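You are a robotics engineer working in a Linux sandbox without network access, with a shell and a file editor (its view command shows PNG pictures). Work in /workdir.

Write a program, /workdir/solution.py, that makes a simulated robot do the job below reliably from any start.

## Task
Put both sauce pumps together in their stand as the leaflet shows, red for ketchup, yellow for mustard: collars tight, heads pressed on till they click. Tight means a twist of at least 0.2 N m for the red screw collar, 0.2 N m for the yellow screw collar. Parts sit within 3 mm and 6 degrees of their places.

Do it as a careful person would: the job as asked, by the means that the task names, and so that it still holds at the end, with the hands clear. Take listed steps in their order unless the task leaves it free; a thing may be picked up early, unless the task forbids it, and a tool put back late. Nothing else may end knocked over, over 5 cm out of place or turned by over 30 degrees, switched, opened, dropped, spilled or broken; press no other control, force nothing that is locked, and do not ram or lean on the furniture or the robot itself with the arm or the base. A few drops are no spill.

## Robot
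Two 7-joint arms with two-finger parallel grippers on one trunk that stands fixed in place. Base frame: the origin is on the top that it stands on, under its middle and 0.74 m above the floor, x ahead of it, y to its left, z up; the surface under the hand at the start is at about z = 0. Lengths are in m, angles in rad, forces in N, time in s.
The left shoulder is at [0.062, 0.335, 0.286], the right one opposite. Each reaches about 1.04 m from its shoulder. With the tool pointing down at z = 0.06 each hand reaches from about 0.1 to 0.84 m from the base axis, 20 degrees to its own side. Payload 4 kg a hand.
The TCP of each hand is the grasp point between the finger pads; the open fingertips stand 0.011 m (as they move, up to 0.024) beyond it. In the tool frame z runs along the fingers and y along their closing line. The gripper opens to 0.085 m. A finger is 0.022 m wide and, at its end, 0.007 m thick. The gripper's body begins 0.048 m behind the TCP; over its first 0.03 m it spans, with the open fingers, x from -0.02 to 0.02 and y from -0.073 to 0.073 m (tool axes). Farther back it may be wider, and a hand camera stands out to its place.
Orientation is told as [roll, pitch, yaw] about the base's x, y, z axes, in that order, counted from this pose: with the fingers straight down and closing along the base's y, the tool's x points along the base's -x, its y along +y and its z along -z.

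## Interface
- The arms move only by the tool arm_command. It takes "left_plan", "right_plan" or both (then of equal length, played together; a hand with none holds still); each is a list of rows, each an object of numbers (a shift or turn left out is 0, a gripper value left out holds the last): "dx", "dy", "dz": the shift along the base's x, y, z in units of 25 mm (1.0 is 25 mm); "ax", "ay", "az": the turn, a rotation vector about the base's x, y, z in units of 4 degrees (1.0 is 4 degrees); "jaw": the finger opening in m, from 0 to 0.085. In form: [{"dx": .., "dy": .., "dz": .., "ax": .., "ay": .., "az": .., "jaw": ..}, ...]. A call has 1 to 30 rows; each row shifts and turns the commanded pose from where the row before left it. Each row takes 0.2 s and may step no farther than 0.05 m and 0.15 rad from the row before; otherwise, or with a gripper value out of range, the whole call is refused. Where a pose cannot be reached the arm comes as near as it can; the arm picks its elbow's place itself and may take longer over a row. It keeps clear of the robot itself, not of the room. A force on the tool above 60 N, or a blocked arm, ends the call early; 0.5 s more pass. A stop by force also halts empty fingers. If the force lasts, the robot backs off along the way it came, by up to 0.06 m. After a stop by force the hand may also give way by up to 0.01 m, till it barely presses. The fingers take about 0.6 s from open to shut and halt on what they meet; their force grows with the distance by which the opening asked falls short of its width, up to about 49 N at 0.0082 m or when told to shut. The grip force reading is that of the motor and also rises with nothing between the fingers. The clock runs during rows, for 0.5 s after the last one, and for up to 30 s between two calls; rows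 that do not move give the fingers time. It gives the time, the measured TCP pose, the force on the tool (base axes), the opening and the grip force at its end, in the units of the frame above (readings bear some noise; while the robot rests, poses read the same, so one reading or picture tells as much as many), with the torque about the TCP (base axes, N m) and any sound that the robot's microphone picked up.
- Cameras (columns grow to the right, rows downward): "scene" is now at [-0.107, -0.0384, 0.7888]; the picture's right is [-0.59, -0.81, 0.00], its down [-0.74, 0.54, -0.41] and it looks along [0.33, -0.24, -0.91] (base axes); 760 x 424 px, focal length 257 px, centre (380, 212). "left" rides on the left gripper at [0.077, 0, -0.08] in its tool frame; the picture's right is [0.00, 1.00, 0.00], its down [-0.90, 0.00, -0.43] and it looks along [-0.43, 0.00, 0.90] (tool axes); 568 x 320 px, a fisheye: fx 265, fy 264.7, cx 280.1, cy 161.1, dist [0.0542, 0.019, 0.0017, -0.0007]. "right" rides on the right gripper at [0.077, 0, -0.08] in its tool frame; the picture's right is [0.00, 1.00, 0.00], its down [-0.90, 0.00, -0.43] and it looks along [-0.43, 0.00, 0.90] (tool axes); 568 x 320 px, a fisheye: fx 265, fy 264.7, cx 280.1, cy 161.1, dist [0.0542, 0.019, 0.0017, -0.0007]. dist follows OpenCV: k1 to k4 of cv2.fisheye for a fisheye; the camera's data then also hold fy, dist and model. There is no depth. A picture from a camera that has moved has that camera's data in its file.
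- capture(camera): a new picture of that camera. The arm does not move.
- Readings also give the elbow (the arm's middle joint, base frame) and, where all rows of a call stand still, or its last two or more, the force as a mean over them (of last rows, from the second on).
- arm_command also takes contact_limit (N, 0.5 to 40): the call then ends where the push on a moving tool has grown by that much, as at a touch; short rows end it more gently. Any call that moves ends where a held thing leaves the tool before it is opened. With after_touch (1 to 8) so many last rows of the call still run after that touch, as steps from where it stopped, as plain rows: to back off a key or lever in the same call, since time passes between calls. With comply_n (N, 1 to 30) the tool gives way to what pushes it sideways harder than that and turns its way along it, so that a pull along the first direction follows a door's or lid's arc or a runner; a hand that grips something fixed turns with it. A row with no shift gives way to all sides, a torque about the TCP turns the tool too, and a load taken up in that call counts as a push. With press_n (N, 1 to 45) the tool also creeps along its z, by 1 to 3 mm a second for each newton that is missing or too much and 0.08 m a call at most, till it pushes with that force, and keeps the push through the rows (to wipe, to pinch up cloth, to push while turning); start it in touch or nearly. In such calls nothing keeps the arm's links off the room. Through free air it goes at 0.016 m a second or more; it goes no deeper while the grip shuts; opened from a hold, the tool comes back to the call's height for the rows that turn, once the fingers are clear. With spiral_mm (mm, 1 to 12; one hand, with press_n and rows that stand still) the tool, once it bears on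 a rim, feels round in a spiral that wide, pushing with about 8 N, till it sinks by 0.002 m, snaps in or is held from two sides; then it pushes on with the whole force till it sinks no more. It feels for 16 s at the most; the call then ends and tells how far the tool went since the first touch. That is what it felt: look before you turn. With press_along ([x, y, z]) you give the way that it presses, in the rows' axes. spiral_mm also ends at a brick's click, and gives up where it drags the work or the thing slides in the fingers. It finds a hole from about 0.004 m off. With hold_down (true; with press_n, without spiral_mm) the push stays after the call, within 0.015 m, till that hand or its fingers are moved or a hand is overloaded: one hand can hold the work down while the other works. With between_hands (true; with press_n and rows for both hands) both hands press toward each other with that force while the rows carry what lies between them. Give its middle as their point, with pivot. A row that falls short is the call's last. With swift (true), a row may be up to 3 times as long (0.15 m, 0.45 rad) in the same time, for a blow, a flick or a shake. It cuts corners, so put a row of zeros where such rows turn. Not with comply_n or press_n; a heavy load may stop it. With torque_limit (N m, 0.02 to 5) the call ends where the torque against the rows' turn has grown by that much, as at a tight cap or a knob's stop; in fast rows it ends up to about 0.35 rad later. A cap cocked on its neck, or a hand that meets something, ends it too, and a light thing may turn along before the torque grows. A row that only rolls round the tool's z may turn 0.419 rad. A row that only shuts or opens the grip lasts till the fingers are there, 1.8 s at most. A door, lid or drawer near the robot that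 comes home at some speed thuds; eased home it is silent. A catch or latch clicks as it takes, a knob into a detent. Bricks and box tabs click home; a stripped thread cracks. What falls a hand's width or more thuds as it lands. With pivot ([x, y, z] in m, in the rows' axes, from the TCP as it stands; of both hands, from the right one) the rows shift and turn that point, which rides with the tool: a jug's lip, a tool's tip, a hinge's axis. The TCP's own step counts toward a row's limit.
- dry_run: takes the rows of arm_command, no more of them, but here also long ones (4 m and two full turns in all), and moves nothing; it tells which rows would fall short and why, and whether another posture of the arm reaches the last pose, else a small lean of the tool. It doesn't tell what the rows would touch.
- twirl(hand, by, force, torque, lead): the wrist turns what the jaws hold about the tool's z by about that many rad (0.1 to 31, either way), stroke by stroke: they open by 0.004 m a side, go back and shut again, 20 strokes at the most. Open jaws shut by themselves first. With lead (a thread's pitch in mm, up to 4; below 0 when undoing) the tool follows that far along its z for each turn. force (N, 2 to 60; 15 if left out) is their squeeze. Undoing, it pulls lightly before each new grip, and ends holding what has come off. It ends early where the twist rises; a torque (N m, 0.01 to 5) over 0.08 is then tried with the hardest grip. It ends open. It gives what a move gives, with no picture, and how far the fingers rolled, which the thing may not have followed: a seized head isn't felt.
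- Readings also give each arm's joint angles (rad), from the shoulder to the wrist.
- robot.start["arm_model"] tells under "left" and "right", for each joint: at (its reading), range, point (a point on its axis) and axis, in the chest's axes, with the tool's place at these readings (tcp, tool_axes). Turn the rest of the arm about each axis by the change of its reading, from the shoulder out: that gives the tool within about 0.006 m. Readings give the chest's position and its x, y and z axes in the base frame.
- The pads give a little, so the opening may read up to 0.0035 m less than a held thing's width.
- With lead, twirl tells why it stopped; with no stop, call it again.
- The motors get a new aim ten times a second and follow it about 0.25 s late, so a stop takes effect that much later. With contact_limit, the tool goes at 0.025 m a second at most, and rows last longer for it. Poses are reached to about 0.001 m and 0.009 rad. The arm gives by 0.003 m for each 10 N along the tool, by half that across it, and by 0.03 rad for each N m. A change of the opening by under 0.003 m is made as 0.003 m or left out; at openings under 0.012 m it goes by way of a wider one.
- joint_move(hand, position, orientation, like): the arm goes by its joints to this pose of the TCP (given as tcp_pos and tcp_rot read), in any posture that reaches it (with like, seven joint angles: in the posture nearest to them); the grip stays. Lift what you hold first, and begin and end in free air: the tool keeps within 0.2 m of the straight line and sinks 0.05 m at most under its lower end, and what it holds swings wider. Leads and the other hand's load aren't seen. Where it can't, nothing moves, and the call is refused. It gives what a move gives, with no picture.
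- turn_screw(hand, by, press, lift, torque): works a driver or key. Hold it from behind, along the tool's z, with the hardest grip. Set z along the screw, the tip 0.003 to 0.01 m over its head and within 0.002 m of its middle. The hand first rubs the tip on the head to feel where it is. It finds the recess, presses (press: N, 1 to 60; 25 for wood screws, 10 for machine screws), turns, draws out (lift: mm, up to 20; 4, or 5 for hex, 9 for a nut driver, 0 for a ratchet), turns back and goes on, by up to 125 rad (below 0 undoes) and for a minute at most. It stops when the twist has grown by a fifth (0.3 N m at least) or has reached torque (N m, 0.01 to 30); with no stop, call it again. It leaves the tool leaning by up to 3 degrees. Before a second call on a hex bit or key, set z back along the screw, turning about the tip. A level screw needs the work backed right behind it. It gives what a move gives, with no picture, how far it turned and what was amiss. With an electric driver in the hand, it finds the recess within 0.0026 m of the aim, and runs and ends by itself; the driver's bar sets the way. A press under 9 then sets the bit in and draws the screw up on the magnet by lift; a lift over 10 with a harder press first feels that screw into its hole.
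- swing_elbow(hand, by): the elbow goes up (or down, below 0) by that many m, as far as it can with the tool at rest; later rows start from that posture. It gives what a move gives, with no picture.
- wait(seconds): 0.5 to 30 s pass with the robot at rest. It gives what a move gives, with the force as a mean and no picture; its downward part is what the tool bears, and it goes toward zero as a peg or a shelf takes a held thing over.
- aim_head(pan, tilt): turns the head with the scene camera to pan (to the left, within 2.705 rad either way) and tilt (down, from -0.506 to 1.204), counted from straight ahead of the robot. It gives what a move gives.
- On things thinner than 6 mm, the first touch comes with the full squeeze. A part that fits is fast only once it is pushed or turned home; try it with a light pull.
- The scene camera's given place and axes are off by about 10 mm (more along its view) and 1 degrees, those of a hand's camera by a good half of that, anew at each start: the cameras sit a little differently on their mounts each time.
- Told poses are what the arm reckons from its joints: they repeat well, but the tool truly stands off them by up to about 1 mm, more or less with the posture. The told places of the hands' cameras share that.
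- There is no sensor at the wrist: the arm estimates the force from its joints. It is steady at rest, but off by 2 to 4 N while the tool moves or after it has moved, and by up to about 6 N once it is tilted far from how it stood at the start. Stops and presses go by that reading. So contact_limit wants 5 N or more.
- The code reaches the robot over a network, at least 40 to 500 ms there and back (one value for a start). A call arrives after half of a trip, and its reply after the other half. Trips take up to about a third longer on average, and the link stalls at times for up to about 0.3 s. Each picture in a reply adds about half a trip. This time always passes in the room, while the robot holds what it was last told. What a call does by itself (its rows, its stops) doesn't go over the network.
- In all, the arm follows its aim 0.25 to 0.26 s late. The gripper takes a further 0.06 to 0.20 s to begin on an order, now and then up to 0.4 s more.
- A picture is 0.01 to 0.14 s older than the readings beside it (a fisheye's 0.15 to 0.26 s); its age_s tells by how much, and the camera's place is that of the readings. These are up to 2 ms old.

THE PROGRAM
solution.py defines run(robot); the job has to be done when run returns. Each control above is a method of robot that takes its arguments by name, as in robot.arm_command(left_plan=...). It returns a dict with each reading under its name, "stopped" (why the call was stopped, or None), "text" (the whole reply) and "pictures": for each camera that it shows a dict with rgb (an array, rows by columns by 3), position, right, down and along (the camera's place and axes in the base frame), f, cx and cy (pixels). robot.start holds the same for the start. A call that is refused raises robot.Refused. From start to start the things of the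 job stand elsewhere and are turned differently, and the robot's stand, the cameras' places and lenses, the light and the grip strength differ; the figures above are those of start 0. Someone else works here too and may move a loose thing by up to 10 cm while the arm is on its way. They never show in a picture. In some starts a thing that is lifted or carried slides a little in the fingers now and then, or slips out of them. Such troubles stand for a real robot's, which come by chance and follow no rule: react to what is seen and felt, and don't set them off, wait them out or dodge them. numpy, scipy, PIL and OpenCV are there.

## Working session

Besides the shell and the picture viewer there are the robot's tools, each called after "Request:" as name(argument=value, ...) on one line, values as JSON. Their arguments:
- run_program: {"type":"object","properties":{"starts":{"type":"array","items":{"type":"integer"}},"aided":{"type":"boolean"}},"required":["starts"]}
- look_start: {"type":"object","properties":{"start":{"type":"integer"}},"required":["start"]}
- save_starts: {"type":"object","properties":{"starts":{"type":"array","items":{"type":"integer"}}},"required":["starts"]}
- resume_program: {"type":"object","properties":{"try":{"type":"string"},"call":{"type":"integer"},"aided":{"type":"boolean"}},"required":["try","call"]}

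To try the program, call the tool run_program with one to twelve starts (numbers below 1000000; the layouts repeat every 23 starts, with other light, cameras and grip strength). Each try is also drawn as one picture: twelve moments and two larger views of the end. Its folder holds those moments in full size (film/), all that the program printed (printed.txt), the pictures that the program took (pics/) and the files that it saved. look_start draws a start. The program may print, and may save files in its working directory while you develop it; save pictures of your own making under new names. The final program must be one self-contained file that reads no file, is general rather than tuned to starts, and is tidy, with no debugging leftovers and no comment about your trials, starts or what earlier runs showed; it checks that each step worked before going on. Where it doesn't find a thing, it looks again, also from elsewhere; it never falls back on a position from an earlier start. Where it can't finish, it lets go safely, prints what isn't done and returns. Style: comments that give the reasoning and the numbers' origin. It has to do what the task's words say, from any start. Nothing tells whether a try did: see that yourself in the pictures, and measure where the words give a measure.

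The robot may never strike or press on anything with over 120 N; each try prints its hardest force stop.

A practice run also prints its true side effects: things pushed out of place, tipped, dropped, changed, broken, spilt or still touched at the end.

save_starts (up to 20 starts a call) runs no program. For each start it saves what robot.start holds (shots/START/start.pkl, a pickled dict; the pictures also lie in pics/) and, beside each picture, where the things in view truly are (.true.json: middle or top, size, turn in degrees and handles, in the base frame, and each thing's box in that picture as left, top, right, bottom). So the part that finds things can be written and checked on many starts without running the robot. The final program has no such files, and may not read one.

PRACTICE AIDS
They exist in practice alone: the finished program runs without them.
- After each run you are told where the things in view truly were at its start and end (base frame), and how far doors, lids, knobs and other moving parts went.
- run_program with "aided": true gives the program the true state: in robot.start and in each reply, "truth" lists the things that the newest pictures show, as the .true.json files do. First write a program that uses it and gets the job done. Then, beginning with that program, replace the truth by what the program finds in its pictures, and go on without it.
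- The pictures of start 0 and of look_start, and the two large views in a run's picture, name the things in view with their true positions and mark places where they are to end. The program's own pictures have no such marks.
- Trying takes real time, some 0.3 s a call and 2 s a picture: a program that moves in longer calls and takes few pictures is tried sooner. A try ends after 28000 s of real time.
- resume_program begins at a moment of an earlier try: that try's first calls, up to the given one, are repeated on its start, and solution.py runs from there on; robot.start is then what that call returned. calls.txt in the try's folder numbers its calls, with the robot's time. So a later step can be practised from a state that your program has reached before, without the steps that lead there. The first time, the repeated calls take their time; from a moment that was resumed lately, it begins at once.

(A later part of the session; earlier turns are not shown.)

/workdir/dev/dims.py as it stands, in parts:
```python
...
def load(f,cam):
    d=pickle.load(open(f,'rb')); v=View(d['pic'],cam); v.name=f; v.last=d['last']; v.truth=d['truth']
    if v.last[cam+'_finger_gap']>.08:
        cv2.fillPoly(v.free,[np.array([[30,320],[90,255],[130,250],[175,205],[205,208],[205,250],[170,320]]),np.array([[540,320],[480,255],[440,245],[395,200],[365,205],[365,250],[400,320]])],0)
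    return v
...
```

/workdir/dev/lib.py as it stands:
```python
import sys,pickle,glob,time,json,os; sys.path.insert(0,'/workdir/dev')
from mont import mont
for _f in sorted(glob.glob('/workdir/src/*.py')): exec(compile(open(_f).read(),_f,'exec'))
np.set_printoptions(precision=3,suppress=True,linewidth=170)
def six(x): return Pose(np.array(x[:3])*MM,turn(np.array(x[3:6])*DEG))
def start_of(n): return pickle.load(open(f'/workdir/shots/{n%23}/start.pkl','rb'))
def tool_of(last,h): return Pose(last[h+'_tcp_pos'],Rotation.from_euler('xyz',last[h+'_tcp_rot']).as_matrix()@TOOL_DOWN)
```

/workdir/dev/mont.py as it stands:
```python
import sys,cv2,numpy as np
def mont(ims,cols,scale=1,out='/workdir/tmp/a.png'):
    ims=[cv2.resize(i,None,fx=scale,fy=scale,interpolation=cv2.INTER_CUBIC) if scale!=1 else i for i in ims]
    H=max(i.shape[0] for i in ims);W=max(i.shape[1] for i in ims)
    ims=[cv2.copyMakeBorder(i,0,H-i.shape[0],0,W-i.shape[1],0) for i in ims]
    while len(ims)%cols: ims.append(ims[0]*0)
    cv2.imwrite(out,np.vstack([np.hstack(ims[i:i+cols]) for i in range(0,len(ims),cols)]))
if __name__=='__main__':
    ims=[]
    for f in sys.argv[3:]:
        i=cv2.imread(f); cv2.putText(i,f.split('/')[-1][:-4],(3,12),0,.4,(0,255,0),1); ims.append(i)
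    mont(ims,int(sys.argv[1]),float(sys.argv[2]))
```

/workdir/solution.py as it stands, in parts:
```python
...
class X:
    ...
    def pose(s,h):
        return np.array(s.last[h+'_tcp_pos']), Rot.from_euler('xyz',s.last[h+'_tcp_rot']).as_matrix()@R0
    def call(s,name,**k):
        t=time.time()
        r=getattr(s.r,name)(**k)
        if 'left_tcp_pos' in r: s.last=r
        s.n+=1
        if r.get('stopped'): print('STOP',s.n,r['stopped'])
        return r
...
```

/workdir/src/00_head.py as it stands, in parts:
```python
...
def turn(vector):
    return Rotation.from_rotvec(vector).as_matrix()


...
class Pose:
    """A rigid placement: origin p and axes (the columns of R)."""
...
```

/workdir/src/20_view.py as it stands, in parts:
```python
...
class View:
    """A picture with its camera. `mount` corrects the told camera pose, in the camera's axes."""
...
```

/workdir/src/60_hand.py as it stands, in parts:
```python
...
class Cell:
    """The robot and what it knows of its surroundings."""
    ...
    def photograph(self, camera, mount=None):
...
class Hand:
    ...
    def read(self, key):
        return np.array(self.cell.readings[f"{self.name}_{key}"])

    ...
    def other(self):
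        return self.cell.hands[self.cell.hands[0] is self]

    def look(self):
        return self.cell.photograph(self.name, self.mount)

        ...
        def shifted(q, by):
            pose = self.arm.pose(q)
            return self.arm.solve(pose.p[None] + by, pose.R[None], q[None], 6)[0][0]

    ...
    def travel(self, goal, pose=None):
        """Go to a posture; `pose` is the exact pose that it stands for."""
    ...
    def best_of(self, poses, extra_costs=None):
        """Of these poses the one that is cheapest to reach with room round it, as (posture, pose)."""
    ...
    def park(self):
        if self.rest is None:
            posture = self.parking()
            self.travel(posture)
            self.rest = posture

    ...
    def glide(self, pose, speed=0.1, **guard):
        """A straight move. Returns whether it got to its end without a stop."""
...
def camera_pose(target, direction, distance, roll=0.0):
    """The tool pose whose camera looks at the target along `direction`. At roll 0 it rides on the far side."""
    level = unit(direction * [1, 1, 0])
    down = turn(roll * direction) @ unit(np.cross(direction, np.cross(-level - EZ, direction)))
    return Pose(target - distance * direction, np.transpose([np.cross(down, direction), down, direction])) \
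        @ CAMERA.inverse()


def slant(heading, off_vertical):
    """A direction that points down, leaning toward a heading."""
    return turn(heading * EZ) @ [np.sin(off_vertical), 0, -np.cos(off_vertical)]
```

View /workdir/tmp/a.png

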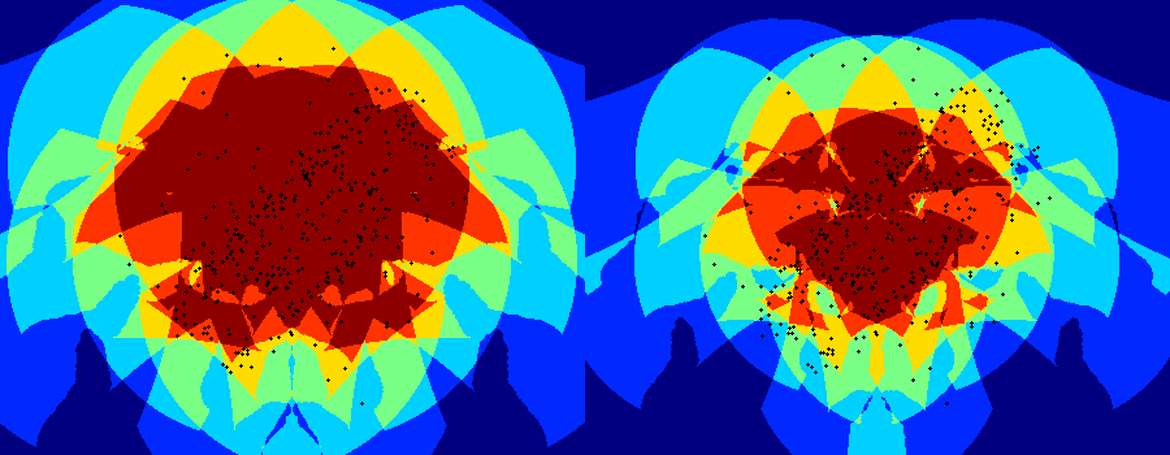

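```bash
cd /workdir && grep '==' tmp/list.txt | awk -F'[][]' '{print $2,"|",$4}' | awk -F'[,|]' '{printf "%s %s; ",$3,$6}'; cat > dev/rec.py <<'E'


# dev only: record every picture with the readings
import pickle as _pk
_photo = Cell.photograph
def _rec(self, camera, mount=None):
    cap = self.robot.capture
    box_ = {}
    class _R:
        def __getattr__(s, k): return getattr(robot0, k)
        def capture(s, **k):
            box_['r'] = cap(**k); return box_['r']
    robot0, self.robot = self.robot, _R()
    try: v = _photo(self, camera, mount)
    finally: self.robot = robot0
    self.count = getattr(self, 'count', -1) + 1
    pic = dict(box_['r']['pictures'][camera]); pic['rgb'] = np.array(pic['rgb'], np.uint8)
    v.name = f'v{self.count:03d}'
    _pk.dump(dict(pic=pic, camera=camera, last={k: x for k, x in self.readings.items() if k not in ('pictures', 'text')}, truth=box_['r'].get('truth'),
                  free=np.packbits(v.free > .5), mount=mount and (mount.p, mount.R),
                  things=[(t.kind.name, t.colour, t.pose.p, t.pose.R) for t in self.things],
                  holds={h.name: (h.load.kind.name, h.load.colour, h.hold.p, h.hold.R) for h in self.hands if h.load}), open(v.name + '.pkl', 'wb'))
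    return v
Cell.photograph = _rec
E
cat > dev/survey0.py <<'E'
def run(robot):
    cell=Cell(robot)
    for hand in cell.hands:
        if hand.pose.p[2]<.33: hand.glide(hand.aim.shifted((.33-hand.pose.p[2])*EZ))
    for hand in cell.hands:
        hand.other.park()
        side=-np.sign(hand.arm.shoulder[1])
        for hd,r,lean in ((-24,.72,15),(3,.8,20),(27,.82,20),(50,.68,15),(70,.42,12),(40,.36,3),(5,.36,3),(-35,.36,3)):
            h=side*hd*DEG; t=hand.arm.shoulder*[1,1,0]+turn(h*EZ)@[r,0,0]
            try:
                hand.travel(*hand.best_of([camera_pose(t,slant(h,lean*DEG),.43/np.cos(lean*DEG),roll*DEG) for roll in (0,-20,20)],[0,5,5])); hand.look()
            except Trouble as e: print('TROUBLE',hd,e)
    cell.hands[1].park()
    for pan in (-.5,.5):
        cell.call('aim_head',pan=pan,tilt=1.0); cell.photograph('scene')
    print(cell.readings['t'])
E
cat src/*.py dev/rec.py dev/survey0.py > solution.py
```

```text
 0.3121   0.2977;  0.2738   0.3353;  0.3125   0.3597;  0.3656   0.3342;  0.3007   0.3367;  0.2731   0.2681;  0.303   0.2636;  0.2693   0.2853;  0.2982   0.3399;  0.3164   0.3689;  0.3664   0.3026;  0.3449   0.2863;  0.3184   0.2802;  0.3704   0.266;  0.3171   0.3052;  0.3068   0.2803;  0.3692   0.3286;  0.2969   0.3394;  0.3554   0.3672;  0.3678   0.3321;  0.2859   0.2764;  0.3136   0.3467;  0.3078   0.3665; 
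```

Request:
run_program(starts=[0,1,13], aided=true)

```text
start 0: the program ran to its end; ended at 100 s after 61 calls; force stops 0; side effects: none; picture: runs/013_start0/film.png
truly, at the start (base frame, m): sauce jar middle [0.066, -0.161, 0.05], turned -20.0 degrees; red jar lid middle [0.207, -0.29, 0.013], turned 89.0 degrees; pump barrel middle [0.529, -0.284, 0.057], turned -83.0 degrees; valve ball middle [0.33, -0.11, 0.027], turned 15.0 degrees; pump spring middle [0.266, 0.001, 0.009], turned -5.0 degrees; red plunger middle [0.466, -0.03, 0.033], turned -17.0 degrees; sauce jar middle [0.955, -0.11, 0.05], turned -165.0 degrees; yellow jar lid middle [0.922, -0.297, 0.013], turned 79.0 degrees; pump barrel middle [1.05, -0.125, 0.057], turned 43.0 degrees; pump spring middle [0.586, -0.273, 0.02], turned -169.0 degrees; yellow plunger middle [0.789, -0.361, 0.033], turned -121.0 degrees; red screw collar middle [0.419, -0.121, 0.015], turned 98.0 degrees; red pump head middle [0.362, -0.288, 0.015], turned 175.0 degrees; yellow screw collar middle [0.554, -0.048, 0.012], turned 71.0 degrees; yellow pump head middle [0.762, -0.209, 0.015], turned 124.0 degrees; leaflet middle [0.418, 0.161, 0.133], turned -20.0 degrees
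truly, at the end (base frame, m): sauce jar middle [0.066, -0.161, 0.05], turned -20.0 degrees; red jar lid middle [0.207, -0.29, 0.013], turned 89.0 degrees; pump barrel middle [0.529, -0.284, 0.057], turned -83.0 degrees; pump spring middle [0.266, 0.001, 0.009], turned -5.0 degrees; red plunger middle [0.466, -0.03, 0.033], turned -17.0 degrees; sauce jar middle [0.955, -0.11, 0.05], turned -165.0 degrees; yellow jar lid middle [0.922, -0.297, 0.013], turned 79.0 degrees; pump barrel middle [1.05, -0.125, 0.057], turned 43.0 degrees; valve ball middle [0.732, -0.112, 0.027], turned 7.0 degrees; pump spring middle [0.586, -0.273, 0.02], turned -169.0 degrees; yellow plunger middle [0.789, -0.361, 0.033], turned -121.0 degrees; red screw collar middle [0.419, -0.121, 0.015], turned 98.0 degrees; red pump head middle [0.362, -0.288, 0.015], turned 175.0 degrees; yellow screw collar middle [0.554, -0.048, 0.012], turned 71.0 degrees; yellow pump head middle [0.762, -0.209, 0.015], turned 124.0 degrees
100.0

start 1: the program ran to its end; ended at 96 s after 60 calls; force stops 0; side effects: none; picture: runs/013_start1/film.png
truly, at the start (base frame, m): sauce jar middle [0.839, -0.235, 0.05], turned 135.0 degrees; red jar lid middle [0.724, -0.135, 0.013], turned -154.0 degrees; pump barrel middle [0.39, -0.186, 0.057], turned 110.0 degrees; valve ball middle [0.617, -0.248, 0.027], turned 122.0 degrees; pump spring middle [0.728, -0.026, 0.02], turned 81.0 degrees; red plunger middle [0.362, -0.105, 0.008], turned -48.0 degrees; sauce jar middle [0.121, 0.138, 0.05], turned -168.0 degrees; yellow jar lid middle [0.201, 0.298, 0.013], turned 126.0 degrees; pump barrel middle [0.511, -0.063, 0.063], turned 126.0 degrees; valve ball middle [0.355,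 0.038, 0.027], turned 150.0 degrees; pump spring middle [0.302, 0.231, 0.02], turned 49.0 degrees; yellow plunger middle [0.591, 0.074, 0.033], turned 135.0 degrees; red screw collar middle [0.819, -0.372, 0.012], turned 20.0 degrees; red pump head middle [0.645, 0.002, 0.015], turned 154.0 degrees; yellow screw collar middle [0.418, 0.188, 0.012], turned 109.0 degrees; yellow pump head middle [0.535, 0.128, 0.015], turned -67.0 degrees
truly, at the end (base frame, m): sauce jar middle [0.839, -0.235, 0.05], turned 135.0 degrees; red jar lid middle [0.724, -0.135, 0.013], turned -154.0 degrees; pump barrel middle [0.39, -0.186, 0.057], turned 110.0 degrees; valve ball middle [0.617, -0.248, 0.027], turned 122.0 degrees; pump spring middle [0.728, -0.026, 0.02], turned 81.0 degrees; red plunger middle [0.362, -0.105, 0.008], turned -48.0 degrees; sauce jar middle [0.121, 0.138, 0.05], turned -168.0 degrees; yellow jar lid middle [0.201, 0.298, 0.013], turned 126.0 degrees; pump barrel middle [0.511, -0.063, 0.063], turned 126.0 degrees; valve ball middle [0.355, 0.038, 0.027], turned 150.0 degrees; pump spring middle [0.302, 0.231, 0.02], turned 49.0 degrees; yellow plunger middle [0.591, 0.074, 0.033], turned 135.0 degrees; red screw collar middle [0.819, -0.372, 0.012], turned 20.0 degrees; red pump head middle [0.645, 0.002, 0.015], turned 154.0 degrees; yellow screw collar middle [0.418, 0.188, 0.012], turned 109.0 degrees; yellow pump head middle [0.535, 0.128, 0.015], turned -67.0 degrees
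95.9

start 13: the program ran to its end; ended at 93 s after 61 calls; force stops 0; side effects: none; picture: runs/013_start13/film.png
truly, at the start (base frame, m): sauce jar middle [0.028, -0.11, 0.05], turned 107.0 degrees; red jar lid middle [-0.042, -0.213, 0.013], turned 100.0 degrees; pump barrel middle [0.287, -0.085, 0.023], turned 121.0 degrees; valve ball middle [0.26, -0.116, 0.027], turned 2.0 degrees; pump spring middle [0.349, -0.288, 0.02], turned -49.0 degrees; red plunger middle [0.254, 0.011, 0.033], turned -56.0 degrees; sauce jar middle [0.882, -0.054, 0.05], turned -165.0 degrees; yellow jar lid middle [0.908, -0.181, 0.013], turned 105.0 degrees; pump barrel middle [0.538, -0.02, 0.057], turned -99.0 degrees; pump spring middle [0.556, -0.25, 0.02], turned -90.0 degrees; yellow plunger middle [0.468, -0.289, 0.033], turned 143.0 degrees; red screw collar middle [0.211, -0.151, 0.019], turned -107.0 degrees; red pump head middle [0.193, -0.291, 0.015], turned 77.0 degrees; yellow screw collar middle [0.694, -0.027, 0.012], turned 180.0 degrees; yellow pump head middle [0.725, -0.298, 0.015], turned -138.0 degrees; leaflet middle [0.373, 0.156, 0.133], turned 0.0 degrees
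truly, at the end (base frame, m): sauce jar middle [0.028, -0.11, 0.05], turned 107.0 degrees; pump barrel middle [0.287, -0.085, 0.023], turned 121.0 degrees; pump spring middle [0.349, -0.288, 0.02], turned -49.0 degrees; red plunger middle [0.254, 0.011, 0.033], turned -56.0 degrees; sauce jar middle [0.882, -0.054, 0.05], turned -165.0 degrees; yellow jar lid middle [0.908, -0.181, 0.013], turned 105.0 degrees; pump barrel middle [0.538, -0.02, 0.057], turned -99.0 degrees; valve ball middle [0.67, -0.168, 0.027], turned 4.0 degrees; pump spring middle [0.556, -0.25, 0.02], turned -90.0 degrees; yellow plunger middle [0.468, -0.289, 0.033], turned 143.0 degrees; red screw collar middle [0.211, -0.151, 0.019], turned -107.0 degrees; red pump head middle [0.193, -0.291, 0.015], turned 77.0 degrees; yellow screw collar middle [0.694, -0.027, 0.012], turned 180.0 degrees; yellow pump head middle [0.725, -0.298, 0.015], turned -138.0 degrees
92.3
```

```bash
cd /workdir && cat >> dev/lib.py <<'E'
def load(f,mounts=None):
    d=pickle.load(open(f,'rb')); cam=d['camera']
    m=(mounts or {}).get(cam) if mounts is not None else (d['mount'] and Pose(*d['mount']))
    v=View(d['pic'],cam,m); v.free=np.unpackbits(d['free'])[:v.free.size].reshape(v.free.shape).astype(np.float32)
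    v.name=f; v.data=d; return v
def views_of(run,mounts=None,cams=HANDS): return [v for v in (load(f,mounts) for f in sorted(glob.glob(f'/workdir/runs/{run}/v???.pkl'))) if v.camera in cams]
def shown(v): return (v.rgb[:,:,::-1]*(.6+.4*v.free[...,None])).astype(np.uint8)
E
cat > tmp/t.py <<'E'
exec(open('dev/lib.py').read())
V=views_of('013_start13'); mont([shown(V[i]) for i in (3,4,5,9,10,11,12,13,14)],3,1.05)
E
python3 tmp/t.py; cat runs/013_start13/calls.txt | awk '{printf "%s %s; ",$2,substr($4,1,1)}'
```

```text
2.0 a; 4.5 j; 9.2 j; 11.9 j; 14.7 j; 15.9 w; 16.0 c; 18.4 j; 19.6 w; 19.8 c; 21.9 j; 23.1 w; 23.3 c; 24.9 j; 26.1 w; 26.3 c; 30.8 j; 32.0 w; 32.2 c; 33.8 j; 35.0 w; 35.1 c; 37.5 j; 38.7 w; 38.8 c; 41.4 j; 42.6 w; 42.8 c; 45.0 j; 49.3 j; 53.4 j; 54.6 w; 54.8 c; 57.1 j; 58.4 w; 58.5 c; 60.3 j; 61.6 w; 61.7 c; 65.2 j; 66.4 w; 66.5 c; 70.1 j; 71.3 w; 71.5 c; 74.2 j; 75.4 w; 75.5 c; 78.0 j; 79.2 w; 79.3 c; 82.0 j; 83.2 w; 83.3 c; 86.7 j; 87.9 a; 89.1 w; 89.2 c; 91.1 a; 92.3 w; 92.4 c; 
```

View /workdir/tmp/a.png

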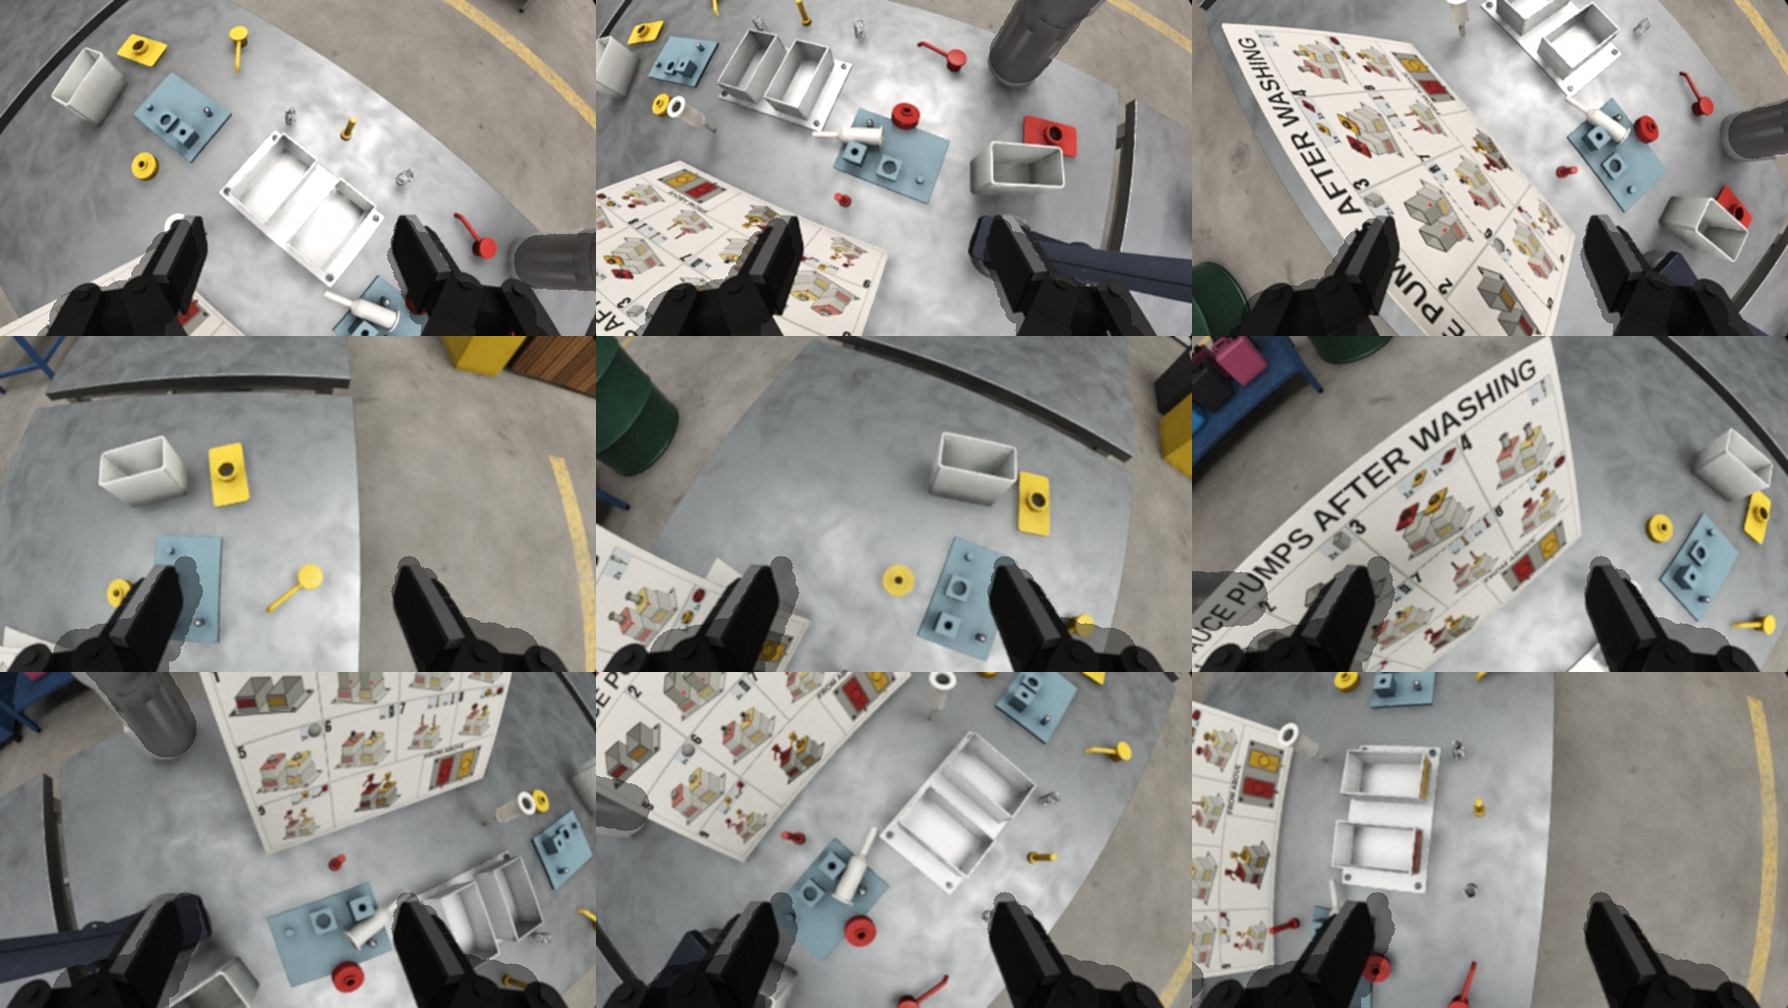

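Request:
run_program(starts=[25,26,27,28,29,30,31,32,33,34], aided=true)

```text
start 25: the program ran to its end; ended at 94 s after 60 calls; force stops 0; side effects: none; picture: runs/014_start25/film.png
truly, at the start (base frame, m): sauce jar middle [0.756, -0.398, 0.05], turned -91.0 degrees; red jar lid middle [0.675, -0.035, 0.013], turned 133.0 degrees; pump barrel middle [0.677, -0.29, 0.067], turned -163.0 degrees; valve ball middle [0.624, -0.176, 0.027], turned 135.0 degrees; pump spring middle [0.79, -0.069, 0.02], turned 166.0 degrees; red plunger middle [0.912, -0.273, 0.033], turned -106.0 degrees; sauce jar middle [0.112, 0.165, 0.05], turned 46.0 degrees; yellow jar lid middle [0.32, 0.289, 0.013], turned -60.0 degrees; pump barrel middle [0.172, 0.274, 0.057], turned 176.0 degrees; valve ball middle [0.373, 0.04, 0.027], turned 138.0 degrees; pump spring middle [0.162, 0.04, 0.02], turned -8.0 degrees; yellow plunger middle [0.508, 0.119, 0.033], turned -95.0 degrees; red screw collar middle [0.75, -0.143, 0.012], turned -11.0 degrees; red pump head middle [0.381, -0.184, 0.015], turned 53.0 degrees; yellow screw collar middle [0.576, 0.032, 0.012], turned -176.0 degrees; yellow pump head middle [0.461, 0.188, 0.015], turned 30.0 degrees
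truly, at the end (base frame, m): sauce jar middle [0.756, -0.398, 0.05], turned -91.0 degrees; red jar lid middle [0.675, -0.035, 0.013], turned 133.0 degrees; pump barrel middle [0.677, -0.29, 0.067], turned -163.0 degrees; valve ball middle [0.624, -0.176, 0.027], turned 135.0 degrees; pump spring middle [0.79, -0.069, 0.02], turned 166.0 degrees; red plunger middle [0.912, -0.273, 0.033], turned -106.0 degrees; sauce jar middle [0.112, 0.165, 0.05], turned 46.0 degrees; yellow jar lid middle [0.32, 0.289, 0.013], turned -60.0 degrees; pump barrel middle [0.172, 0.274, 0.057], turned 176.0 degrees; valve ball middle [0.373, 0.04, 0.027], turned 138.0 degrees; pump spring middle [0.162, 0.04, 0.02], turned -8.0 degrees; yellow plunger middle [0.508, 0.119, 0.033], turned -95.0 degrees; red screw collar middle [0.75, -0.143, 0.012], turned -11.0 degrees; red pump head middle [0.381, -0.184, 0.015], turned 53.0 degrees; yellow screw collar middle [0.576, 0.032, 0.012], turned -176.0 degrees; yellow pump head middle [0.461, 0.188, 0.015], turned 30.0 degrees
93.9

start 26: the program ran to its end; ended at 95 s after 59 calls; force stops 0; side effects: none; picture: runs/014_start26/film.png
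truly, at the start (base frame, m): sauce jar middle [0.294, -0.386, 0.05], turned -172.0 degrees; red jar lid middle [0.598, -0.379, 0.013], turned 163.0 degrees; pump barrel middle [0.389, -0.365, 0.057], turned 174.0 degrees; valve ball middle [0.422, -0.134, 0.027], turned 81.0 degrees; pump spring middle [0.649, -0.152, 0.02], turned -33.0 degrees; red plunger middle [0.356, 0.096, 0.033], turned 62.0 degrees; sauce jar middle [0.474, 0.531, 0.05], turned -6.0 degrees; yellow jar lid middle [0.547, 0.391, 0.013], turned 53.0 degrees; pump barrel middle [0.443, 0.088, 0.063], turned -40.0 degrees; valve ball middle [0.369, 0.247, 0.027], turned 67.0 degrees; pump spring middle [0.573, 0.191, 0.02], turned 35.0 degrees; yellow plunger middle [0.338, 0.143, 0.033], turned 103.0 degrees; red screw collar middle [0.585, -0.007, 0.012], turned -53.0 degrees; red pump head middle [0.522, -0.144, 0.015], turned -57.0 degrees; yellow screw collar middle [0.386, 0.502, 0.012], turned 43.0 degrees; yellow pump head middle [0.61, 0.088, 0.015], turned 56.0 degrees
truly, at the end (base frame, m): sauce jar middle [0.294, -0.386, 0.05], turned -172.0 degrees; red jar lid middle [0.598, -0.379, 0.013], turned 163.0 degrees; pump barrel middle [0.389, -0.365, 0.057], turned 174.0 degrees; valve ball middle [0.422, -0.134, 0.027], turned 81.0 degrees; pump spring middle [0.649, -0.152, 0.02], turned -33.0 degrees; red plunger middle [0.356, 0.096, 0.033], turned 62.0 degrees; sauce jar middle [0.474, 0.531, 0.05], turned -6.0 degrees; yellow jar lid middle [0.547, 0.391, 0.013], turned 53.0 degrees; pump barrel middle [0.443, 0.088, 0.063], turned -40.0 degrees; pump spring middle [0.573, 0.191, 0.02], turned 35.0 degrees; yellow plunger middle [0.338, 0.143, 0.033], turned 103.0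 degrees; red screw collar middle [0.585, -0.007, 0.012], turned -53.0 degrees; red pump head middle [0.522, -0.144, 0.015], turned -57.0 degrees; yellow screw collar middle [0.386, 0.502, 0.012], turned 43.0 degrees; yellow pump head middle [0.61, 0.088, 0.015], turned 56.0 degrees
94.7

start 27: the program ran to its end; ended at 102 s after 62 calls; force stops 0; side effects: none; picture: runs/014_start27/film.png
truly, at the start (base frame, m): sauce jar middle [0.888, -0.403, 0.05], turned -25.0 degrees; red jar lid middle [0.831, -0.227, 0.013], turned 54.0 degrees; pump barrel middle [0.734, -0.024, 0.057], turned -115.0 degrees; valve ball middle [0.568, -0.214, 0.027], turned 145.0 degrees; pump spring middle [0.662, -0.251, 0.03], turned 86.0 degrees; red plunger middle [0.599, 0.064, 0.033], turned 83.0 degrees; sauce jar middle [0.071, 0.127, 0.05], turned -67.0 degrees; yellow jar lid middle [0.3, 0.327, 0.013], turned 152.0 degrees; pump barrel middle [0.169, 0.002, 0.057], turned -94.0 degrees; valve ball middle [0.329, 0.074, 0.027], turned 137.0 degrees; pump spring middle [0.335, -0.103, 0.02], turned 54.0 degrees; yellow plunger middle [0.385, 0.17, 0.033], turned 16.0 degrees; red screw collar middle [0.718, -0.41, 0.012], turned 122.0 degrees; red pump head middle [0.704, -0.106, 0.015], turned 16.0 degrees; yellow screw collar middle [0.383, 0.253, 0.012], turned 36.0 degrees; yellow pump head middle [0.473, 0.152, 0.015], turned -76.0 degrees
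truly, at the end (base frame, m): sauce jar middle [0.888, -0.403, 0.05], turned -25.0 degrees; red jar lid middle [0.831, -0.227, 0.013], turned 54.0 degrees; pump barrel middle [0.734, -0.024, 0.057], turned -115.0 degrees; valve ball middle [0.568, -0.214, 0.027], turned 145.0 degrees; pump spring middle [0.662, -0.251, 0.03], turned 86.0 degrees; red plunger middle [0.599, 0.064, 0.033], turned 83.0 degrees; sauce jar middle [0.071, 0.127, 0.05], turned -67.0 degrees; yellow jar lid middle [0.3, 0.327, 0.013], turned 152.0 degrees; pump barrel middle [0.169, 0.002, 0.057], turned -94.0 degrees; valve ball middle [0.329, 0.074, 0.027], turned 137.0 degrees; pump spring middle [0.335, -0.103, 0.02], turned 54.0 degrees; yellow plunger middle [0.385, 0.17, 0.033], turned 16.0 degrees; red screw collar middle [0.718, -0.41, 0.012], turned 122.0 degrees; red pump head middle [0.704, -0.106, 0.015], turned 16.0 degrees; yellow screw collar middle [0.383, 0.253, 0.012], turned 36.0 degrees; yellow pump head middle [0.473, 0.152, 0.015], turned -76.0 degrees
101.4

start 28: the program ran to its end; ended at 90 s after 59 calls; force stops 0; side effects: none; picture: runs/014_start28/film.png
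truly, at the start (base frame, m): sauce jar middle [0.814, -0.325, 0.05], turned -166.0 degrees; red jar lid middle [0.867, -0.197, 0.013], turned -53.0 degrees; pump barrel middle [0.6, 0.035, 0.057], turned -113.0 degrees; valve ball middle [0.552, -0.3, 0.027], turned 126.0 degrees; pump spring middle [0.721, -0.031, 0.02], turned 169.0 degrees; red plunger middle [0.666, -0.156, 0.033], turned -63.0 degrees; sauce jar middle [0.158, 0.14, 0.05], turned 103.0 degrees; yellow jar lid middle [0.246, 0.359, 0.013], turned 171.0 degrees; pump barrel middle [0.222, 0.028, 0.057], turned 142.0 degrees; valve ball middle [0.376, 0.061, 0.027], turned 129.0 degrees; pump spring middle [0.528, 0.169, 0.02], turned 84.0 degrees; yellow plunger middle [0.405, -0.016, 0.039], turned -107.0 degrees; red screw collar middle [0.609, -0.122, 0.019], turned -11.0 degrees; red pump head middle [0.672, -0.283, 0.015], turned 13.0 degrees; yellow screw collar middle [0.275, 0.228, 0.012], turned 177.0 degrees; yellow pump head middle [0.406, 0.201, 0.015], turned -16.0 degrees
truly, at the end (base frame, m): sauce jar middle [0.814, -0.325, 0.05], turned -166.0 degrees; red jar lid middle [0.867, -0.197, 0.013], turned -53.0 degrees; pump barrel middle [0.6, 0.035, 0.057], turned -113.0 degrees; valve ball middle [0.552, -0.3, 0.027], turned 126.0 degrees; pump spring middle [0.721, -0.031, 0.02], turned 169.0 degrees; red plunger middle [0.666, -0.156, 0.033], turned -63.0 degrees; sauce jar middle [0.158, 0.14, 0.05], turned 103.0 degrees; yellow jar lid middle [0.246, 0.359, 0.013], turned 171.0 degrees; pump barrel middle [0.222, 0.028, 0.057], turned 142.0 degrees; pump spring middle [0.528, 0.169, 0.02], turned 84.0 degrees; yellow plunger middle [0.405, -0.016, 0.039], turned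 -107.0 degrees; red screw collar middle [0.609, -0.122, 0.019], turned -11.0 degrees; red pump head middle [0.672, -0.283, 0.015], turned 13.0 degrees; yellow screw collar middle [0.275, 0.228, 0.012], turned 177.0 degrees; yellow pump head middle [0.406, 0.201, 0.015], turned -16.0 degrees
90.1

start 29: the program ran to its end; ended at 87 s after 60 calls; force stops 0; side effects: none; picture: runs/014_start29/film.png
truly, at the start (base frame, m): sauce jar middle [0.751, -0.443, 0.05], turned 23.0 degrees; red jar lid middle [0.854, -0.2, 0.013], turned -117.0 degrees; pump barrel middle [0.556, 0.084, 0.057], turned 80.0 degrees; valve ball middle [0.609, -0.243, 0.027], turned 138.0 degrees; pump spring middle [0.69, -0.155, 0.02], turned 10.0 degrees; red plunger middle [0.795, -0.285, 0.033], turned -48.0 degrees; sauce jar middle [0.111, 0.138, 0.05], turned 127.0 degrees; yellow jar lid middle [0.423, 0.11, 0.013], turned -137.0 degrees; pump barrel middle [0.311, 0.056, 0.067], turned 108.0 degrees; valve ball middle [0.357, 0.013, 0.027], turned 137.0 degrees; pump spring middle [0.224, 0.119, 0.02], turned -158.0 degrees; yellow plunger middle [0.177, 0.006, 0.033], turned 98.0 degrees; red screw collar middle [0.658, -0.043, 0.012], turned 144.0 degrees; red pump head middle [0.395, -0.167, 0.015], turned -5.0 degrees; yellow screw collar middle [0.369, 0.236, 0.012], turned 45.0 degrees; yellow pump head middle [0.489, 0.2, 0.015], turned 58.0 degrees
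truly, at the end (base frame, m): sauce jar middle [0.751, -0.443, 0.05], turned 23.0 degrees; red jar lid middle [0.854, -0.2, 0.013], turned -117.0 degrees; pump barrel middle [0.556, 0.084, 0.057], turned 80.0 degrees; valve ball middle [0.609, -0.243, 0.027], turned 138.0 degrees; pump spring middle [0.69, -0.155, 0.02], turned 10.0 degrees; red plunger middle [0.795, -0.285, 0.033], turned -48.0 degrees; sauce jar middle [0.111, 0.138, 0.05], turned 127.0 degrees; yellow jar lid middle [0.423, 0.11, 0.013], turned -137.0 degrees; pump barrel middle [0.311, 0.056, 0.067], turned 108.0 degrees; valve ball middle [0.357, 0.013, 0.027], turned 137.0 degrees; pump spring middle [0.224, 0.119, 0.02], turned -158.0 degrees; yellow plunger middle [0.177, 0.006, 0.033], turned 98.0 degrees; red screw collar middle [0.658, -0.043, 0.012], turned 144.0 degrees; red pump head middle [0.395, -0.167, 0.015], turned -5.0 degrees; yellow screw collar middle [0.369, 0.236, 0.012], turned 45.0 degrees; yellow pump head middle [0.489, 0.2, 0.015], turned 58.0 degrees
87.0

start 30: the program ran to its end; ended at 91 s after 59 calls; force stops 0; side effects: none; picture: runs/014_start30/film.png
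truly, at the start (base frame, m): sauce jar middle [0.737, -0.483, 0.05], turned -44.0 degrees; red jar lid middle [0.873, -0.247, 0.013], turned 47.0 degrees; pump barrel middle [0.461, -0.048, 0.063], turned 37.0 degrees; valve ball middle [0.618, -0.26, 0.027], turned 137.0 degrees; pump spring middle [0.685, -0.062, 0.02], turned 51.0 degrees; red plunger middle [0.76, -0.295, 0.033], turned -20.0 degrees; sauce jar middle [0.207, -0.105, 0.05], turned 166.0 degrees; yellow jar lid middle [0.17, 0.195, 0.013], turned -68.0 degrees; pump barrel middle [0.228, 0.334, 0.057], turned -112.0 degrees; valve ball middle [0.402, 0.111, 0.027], turned 158.0 degrees; pump spring middle [0.476, -0.202, 0.02], turned -151.0 degrees; yellow plunger middle [0.299, 0.068, 0.043], turned 176.0 degrees; red screw collar middle [0.816, -0.35, 0.012], turned 25.0 degrees; red pump head middle [0.73, -0.154, 0.015], turned 161.0 degrees; yellow screw collar middle [0.57, 0.083, 0.012], turned -44.0 degrees; yellow pump head middle [0.42, 0.245, 0.015], turned -41.0 degrees
truly, at the end (base frame, m): sauce jar middle [0.737, -0.483, 0.05], turned -44.0 degrees; red jar lid middle [0.873, -0.247, 0.013], turned 47.0 degrees; pump barrel middle [0.461, -0.048, 0.063], turned 37.0 degrees; valve ball middle [0.618, -0.26, 0.027], turned 137.0 degrees; pump spring middle [0.685, -0.062, 0.02], turned 51.0 degrees; red plunger middle [0.76, -0.295, 0.033], turned -20.0 degrees; sauce jar middle [0.207, -0.105, 0.05], turned 166.0 degrees; yellow jar lid middle [0.17, 0.195, 0.013], turned -68.0 degrees; pump barrel middle [0.228, 0.334, 0.057], turned -112.0 degrees; valve ball middle [0.402, 0.111, 0.027], turned 158.0 degrees; pump spring middle [0.476, -0.202, 0.02], turned -151.0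 degrees; yellow plunger middle [0.299, 0.068, 0.043], turned 176.0 degrees; red screw collar middle [0.816, -0.35, 0.012], turned 25.0 degrees; red pump head middle [0.73, -0.154, 0.015], turned 161.0 degrees; yellow screw collar middle [0.57, 0.083, 0.012], turned -44.0 degrees; yellow pump head middle [0.42, 0.245, 0.015], turned -41.0 degrees
91.0

start 31: the program ran to its end; ended at 97 s after 61 calls; force stops 0; side effects: none; picture: runs/014_start31/film.png
truly, at the start (base frame, m): sauce jar middle [0.996, 0.105, 0.05], turned 56.0 degrees; red jar lid middle [0.846, 0.201, 0.013], turned -90.0 degrees; pump barrel middle [0.431, 0.305, 0.057], turned -157.0 degrees; pump spring middle [0.914, 0.272, 0.02], turned 113.0 degrees; red plunger middle [0.956, 0.332, 0.033], turned -27.0 degrees; sauce jar middle [0.055, 0.188, 0.05], turned 164.0 degrees; yellow jar lid middle [0.269, 0.232, 0.013], turned 84.0 degrees; pump barrel middle [0.588, 0.022, 0.057], turned 66.0 degrees; valve ball middle [0.35, 0.147, 0.027], turned -173.0 degrees; pump spring middle [0.329, 0.006, 0.02], turned -148.0 degrees; yellow plunger middle [0.171, 0.31, 0.033], turned -162.0 degrees; red screw collar middle [0.733, 0.206, 0.012], turned 153.0 degrees; red pump head middle [0.679, 0.321, 0.015], turned -39.0 degrees; yellow screw collar middle [0.497, 0.034, 0.012], turned 170.0 degrees; yellow pump head middle [0.563, 0.24, 0.015], turned 71.0 degrees; drying board middle [0.304, 0.111, 0.02], turned -173.0 degrees
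truly, at the end (base frame, m): sauce jar middle [0.996, 0.105, 0.05], turned 56.0 degrees; red jar lid middle [0.846, 0.201, 0.013], turned -90.0 degrees; pump barrel middle [0.431, 0.305, 0.057], turned -157.0 degrees; valve ball middle [0.741, 0.104, 0.027], turned 170.0 degrees; pump spring middle [0.914, 0.272, 0.02], turned 113.0 degrees; red plunger middle [0.956, 0.332, 0.033], turned -27.0 degrees; sauce jar middle [0.055, 0.188, 0.05], turned 164.0 degrees; yellow jar lid middle [0.269, 0.232, 0.013], turned 84.0 degrees; pump barrel middle [0.588, 0.022, 0.057], turned 66.0 degrees; valve ball middle [0.35, 0.147, 0.027], turned -173.0 degrees; pump spring middle [0.329, 0.006, 0.02], turned -148.0 degrees; yellow plunger middle [0.171, 0.31, 0.033], turned -162.0 degrees; red screw collar middle [0.733, 0.206, 0.012], turned 153.0 degrees; red pump head middle [0.679, 0.321, 0.015], turned -39.0 degrees; yellow screw collar middle [0.497, 0.034, 0.012], turned 170.0 degrees; yellow pump head middle [0.563, 0.24, 0.015], turned 71.0 degrees
96.9

start 32: the program ran to its end; ended at 109 s after 60 calls; force stops 0; side effects: none; picture: runs/014_start32/film.png
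truly, at the start (base frame, m): sauce jar middle [0.696, -0.413, 0.05], turned 121.0 degrees; red jar lid middle [0.828, -0.33, 0.013], turned 37.0 degrees; pump barrel middle [0.515, -0.043, 0.06], turned -92.0 degrees; valve ball middle [0.612, -0.182, 0.027], turned 131.0 degrees; pump spring middle [0.474, -0.257, 0.02], turned 178.0 degrees; red plunger middle [0.597, 0.033, 0.033], turned 60.0 degrees; sauce jar middle [0.159, 0.249, 0.05], turned 165.0 degrees; yellow jar lid middle [0.374, 0.285, 0.013], turned 104.0 degrees; pump barrel middle [0.286, -0.058, 0.057], turned -134.0 degrees; valve ball middle [0.338, 0.11, 0.027], turned 133.0 degrees; pump spring middle [0.299, 0.18, 0.03], turned -59.0 degrees; yellow plunger middle [0.549, 0.18, 0.033], turned 150.0 degrees; red screw collar middle [0.697, -0.073, 0.012], turned -179.0 degrees; red pump head middle [0.795, -0.207, 0.015], turned -65.0 degrees; yellow screw collar middle [0.442, 0.196, 0.012], turned -55.0 degrees; yellow pump head middle [0.532, 0.077, 0.015], turned -44.0 degrees
truly, at the end (base frame, m): sauce jar middle [0.696, -0.413, 0.05], turned 121.0 degrees; red jar lid middle [0.828, -0.33, 0.013], turned 37.0 degrees; pump barrel middle [0.515, -0.043, 0.06], turned -92.0 degrees; valve ball middle [0.612, -0.182, 0.027], turned 131.0 degrees; pump spring middle [0.474, -0.257, 0.02], turned 178.0 degrees; red plunger middle [0.597, 0.033, 0.033], turned 60.0 degrees; sauce jar middle [0.159, 0.249, 0.05], turned 165.0 degrees; yellow jar lid middle [0.374, 0.285, 0.013], turned 104.0 degrees; pump barrel middle [0.286, -0.058, 0.057], turned -134.0 degrees; valve ball middle [0.338, 0.11, 0.027], turned 133.0 degrees; pump spring middle [0.299, 0.18, 0.03], turned -59.0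 degrees; yellow plunger middle [0.549, 0.18, 0.033], turned 150.0 degrees; red screw collar middle [0.697, -0.073, 0.012], turned -179.0 degrees; red pump head middle [0.795, -0.207, 0.015], turned -65.0 degrees; yellow screw collar middle [0.442, 0.196, 0.012], turned -55.0 degrees; yellow pump head middle [0.532, 0.077, 0.015], turned -44.0 degrees
107.9

start 33: the program ran to its end; ended at 106 s after 59 calls; force stops 0; side effects: none; picture: runs/014_start33/film.png
truly, at the start (base frame, m): sauce jar middle [0.779, -0.167, 0.05], turned 146.0 degrees; red jar lid middle [0.915, -0.384, 0.013], turned -144.0 degrees; pump barrel middle [0.8, -0.344, 0.057], turned -71.0 degrees; valve ball middle [0.635, -0.175, 0.027], turned 132.0 degrees; pump spring middle [0.521, -0.262, 0.02], turned -85.0 degrees; red plunger middle [0.573, -0.092, 0.039], turned 38.0 degrees; sauce jar middle [0.138, -0.071, 0.05], turned 77.0 degrees; yellow jar lid middle [0.191, 0.271, 0.013], turned 91.0 degrees; pump barrel middle [0.494, -0.075, 0.063], turned -91.0 degrees; valve ball middle [0.321, 0.077, 0.027], turned 133.0 degrees; pump spring middle [0.345, -0.111, 0.02], turned -68.0 degrees; yellow plunger middle [0.381, 0.267, 0.033], turned -74.0 degrees; red screw collar middle [0.665, -0.046, 0.012], turned -23.0 degrees; red pump head middle [0.565, 0.077, 0.015], turned -73.0 degrees; yellow screw collar middle [0.374, -0.029, 0.016], turned -122.0 degrees; yellow pump head middle [0.425, 0.153, 0.015], turned -133.0 degrees
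truly, at the end (base frame, m): sauce jar middle [0.779, -0.167, 0.05], turned 146.0 degrees; red jar lid middle [0.915, -0.384, 0.013], turned -144.0 degrees; pump barrel middle [0.8, -0.344, 0.057], turned -71.0 degrees; valve ball middle [0.635, -0.175, 0.027], turned 132.0 degrees; pump spring middle [0.521, -0.262, 0.02], turned -85.0 degrees; red plunger middle [0.573, -0.092, 0.039], turned 38.0 degrees; sauce jar middle [0.138, -0.071, 0.05], turned 77.0 degrees; yellow jar lid middle [0.191, 0.271, 0.013], turned 91.0 degrees; pump barrel middle [0.494, -0.075, 0.063], turned -91.0 degrees; valve ball middle [0.321, 0.077, 0.027], turned 133.0 degrees; pump spring middle [0.345, -0.111, 0.02], turned -68.0 degrees; yellow plunger middle [0.381, 0.267, 0.033], turned -74.0 degrees; red screw collar middle [0.665, -0.046, 0.012], turned -23.0 degrees; red pump head middle [0.565, 0.077, 0.015], turned -73.0 degrees; yellow screw collar middle [0.374, -0.029, 0.016], turned -122.0 degrees; yellow pump head middle [0.425, 0.153, 0.015], turned -133.0 degrees
104.8

start 34: the program ran to its end; ended at 91 s after 59 calls; force stops 0; side effects: none; picture: runs/014_start34/film.png
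truly, at the start (base frame, m): sauce jar middle [0.758, -0.38, 0.05], turned -87.0 degrees; red jar lid middle [0.922, -0.232, 0.013], turned -152.0 degrees; pump barrel middle [0.612, -0.147, 0.057], turned 110.0 degrees; valve ball middle [0.566, -0.212, 0.027], turned 140.0 degrees; pump spring middle [0.639, -0.196, 0.02], turned 160.0 degrees; red plunger middle [0.7, -0.104, 0.033], turned 10.0 degrees; sauce jar middle [0.111, 0.155, 0.05], turned 148.0 degrees; yellow jar lid middle [0.316, 0.312, 0.013], turned -44.0 degrees; pump barrel middle [0.439, -0.2, 0.057], turned -34.0 degrees; valve ball middle [0.312, 0.015, 0.027], turned 118.0 degrees; pump spring middle [0.374, 0.122, 0.02], turned 19.0 degrees; yellow plunger middle [0.533, 0.107, 0.033], turned 152.0 degrees; red screw collar middle [0.808, -0.118, 0.012], turned 80.0 degrees; red pump head middle [0.642, -0.055, 0.015], turned 169.0 degrees; yellow screw collar middle [0.572, 0.062, 0.012], turned -104.0 degrees; yellow pump head middle [0.478, 0.176, 0.015], turned -142.0 degrees
truly, at the end (base frame, m): sauce jar middle [0.758, -0.38, 0.05], turned -87.0 degrees; red jar lid middle [0.922, -0.232, 0.013], turned -152.0 degrees; pump barrel middle [0.612, -0.147, 0.057], turned 110.0 degrees; valve ball middle [0.566, -0.212, 0.027], turned 140.0 degrees; pump spring middle [0.639, -0.196, 0.02], turned 160.0 degrees; red plunger middle [0.7, -0.104, 0.033], turned 10.0 degrees; sauce jar middle [0.111, 0.155, 0.05], turned 148.0 degrees; yellow jar lid middle [0.316, 0.312, 0.013], turned -44.0 degrees; pump barrel middle [0.439, -0.2, 0.057], turned -34.0 degrees; pump spring middle [0.374, 0.122, 0.02], turned 19.0 degrees; yellow plunger middle [0.533, 0.107, 0.033], turned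 152.0 degrees; red screw collar middle [0.808, -0.118, 0.012], turned 80.0 degrees; red pump head middle [0.642, -0.055, 0.015], turned 169.0 degrees; yellow screw collar middle [0.572, 0.062, 0.012], turned -104.0 degrees; yellow pump head middle [0.478, 0.176, 0.015], turned -142.0 degrees
91.0
```

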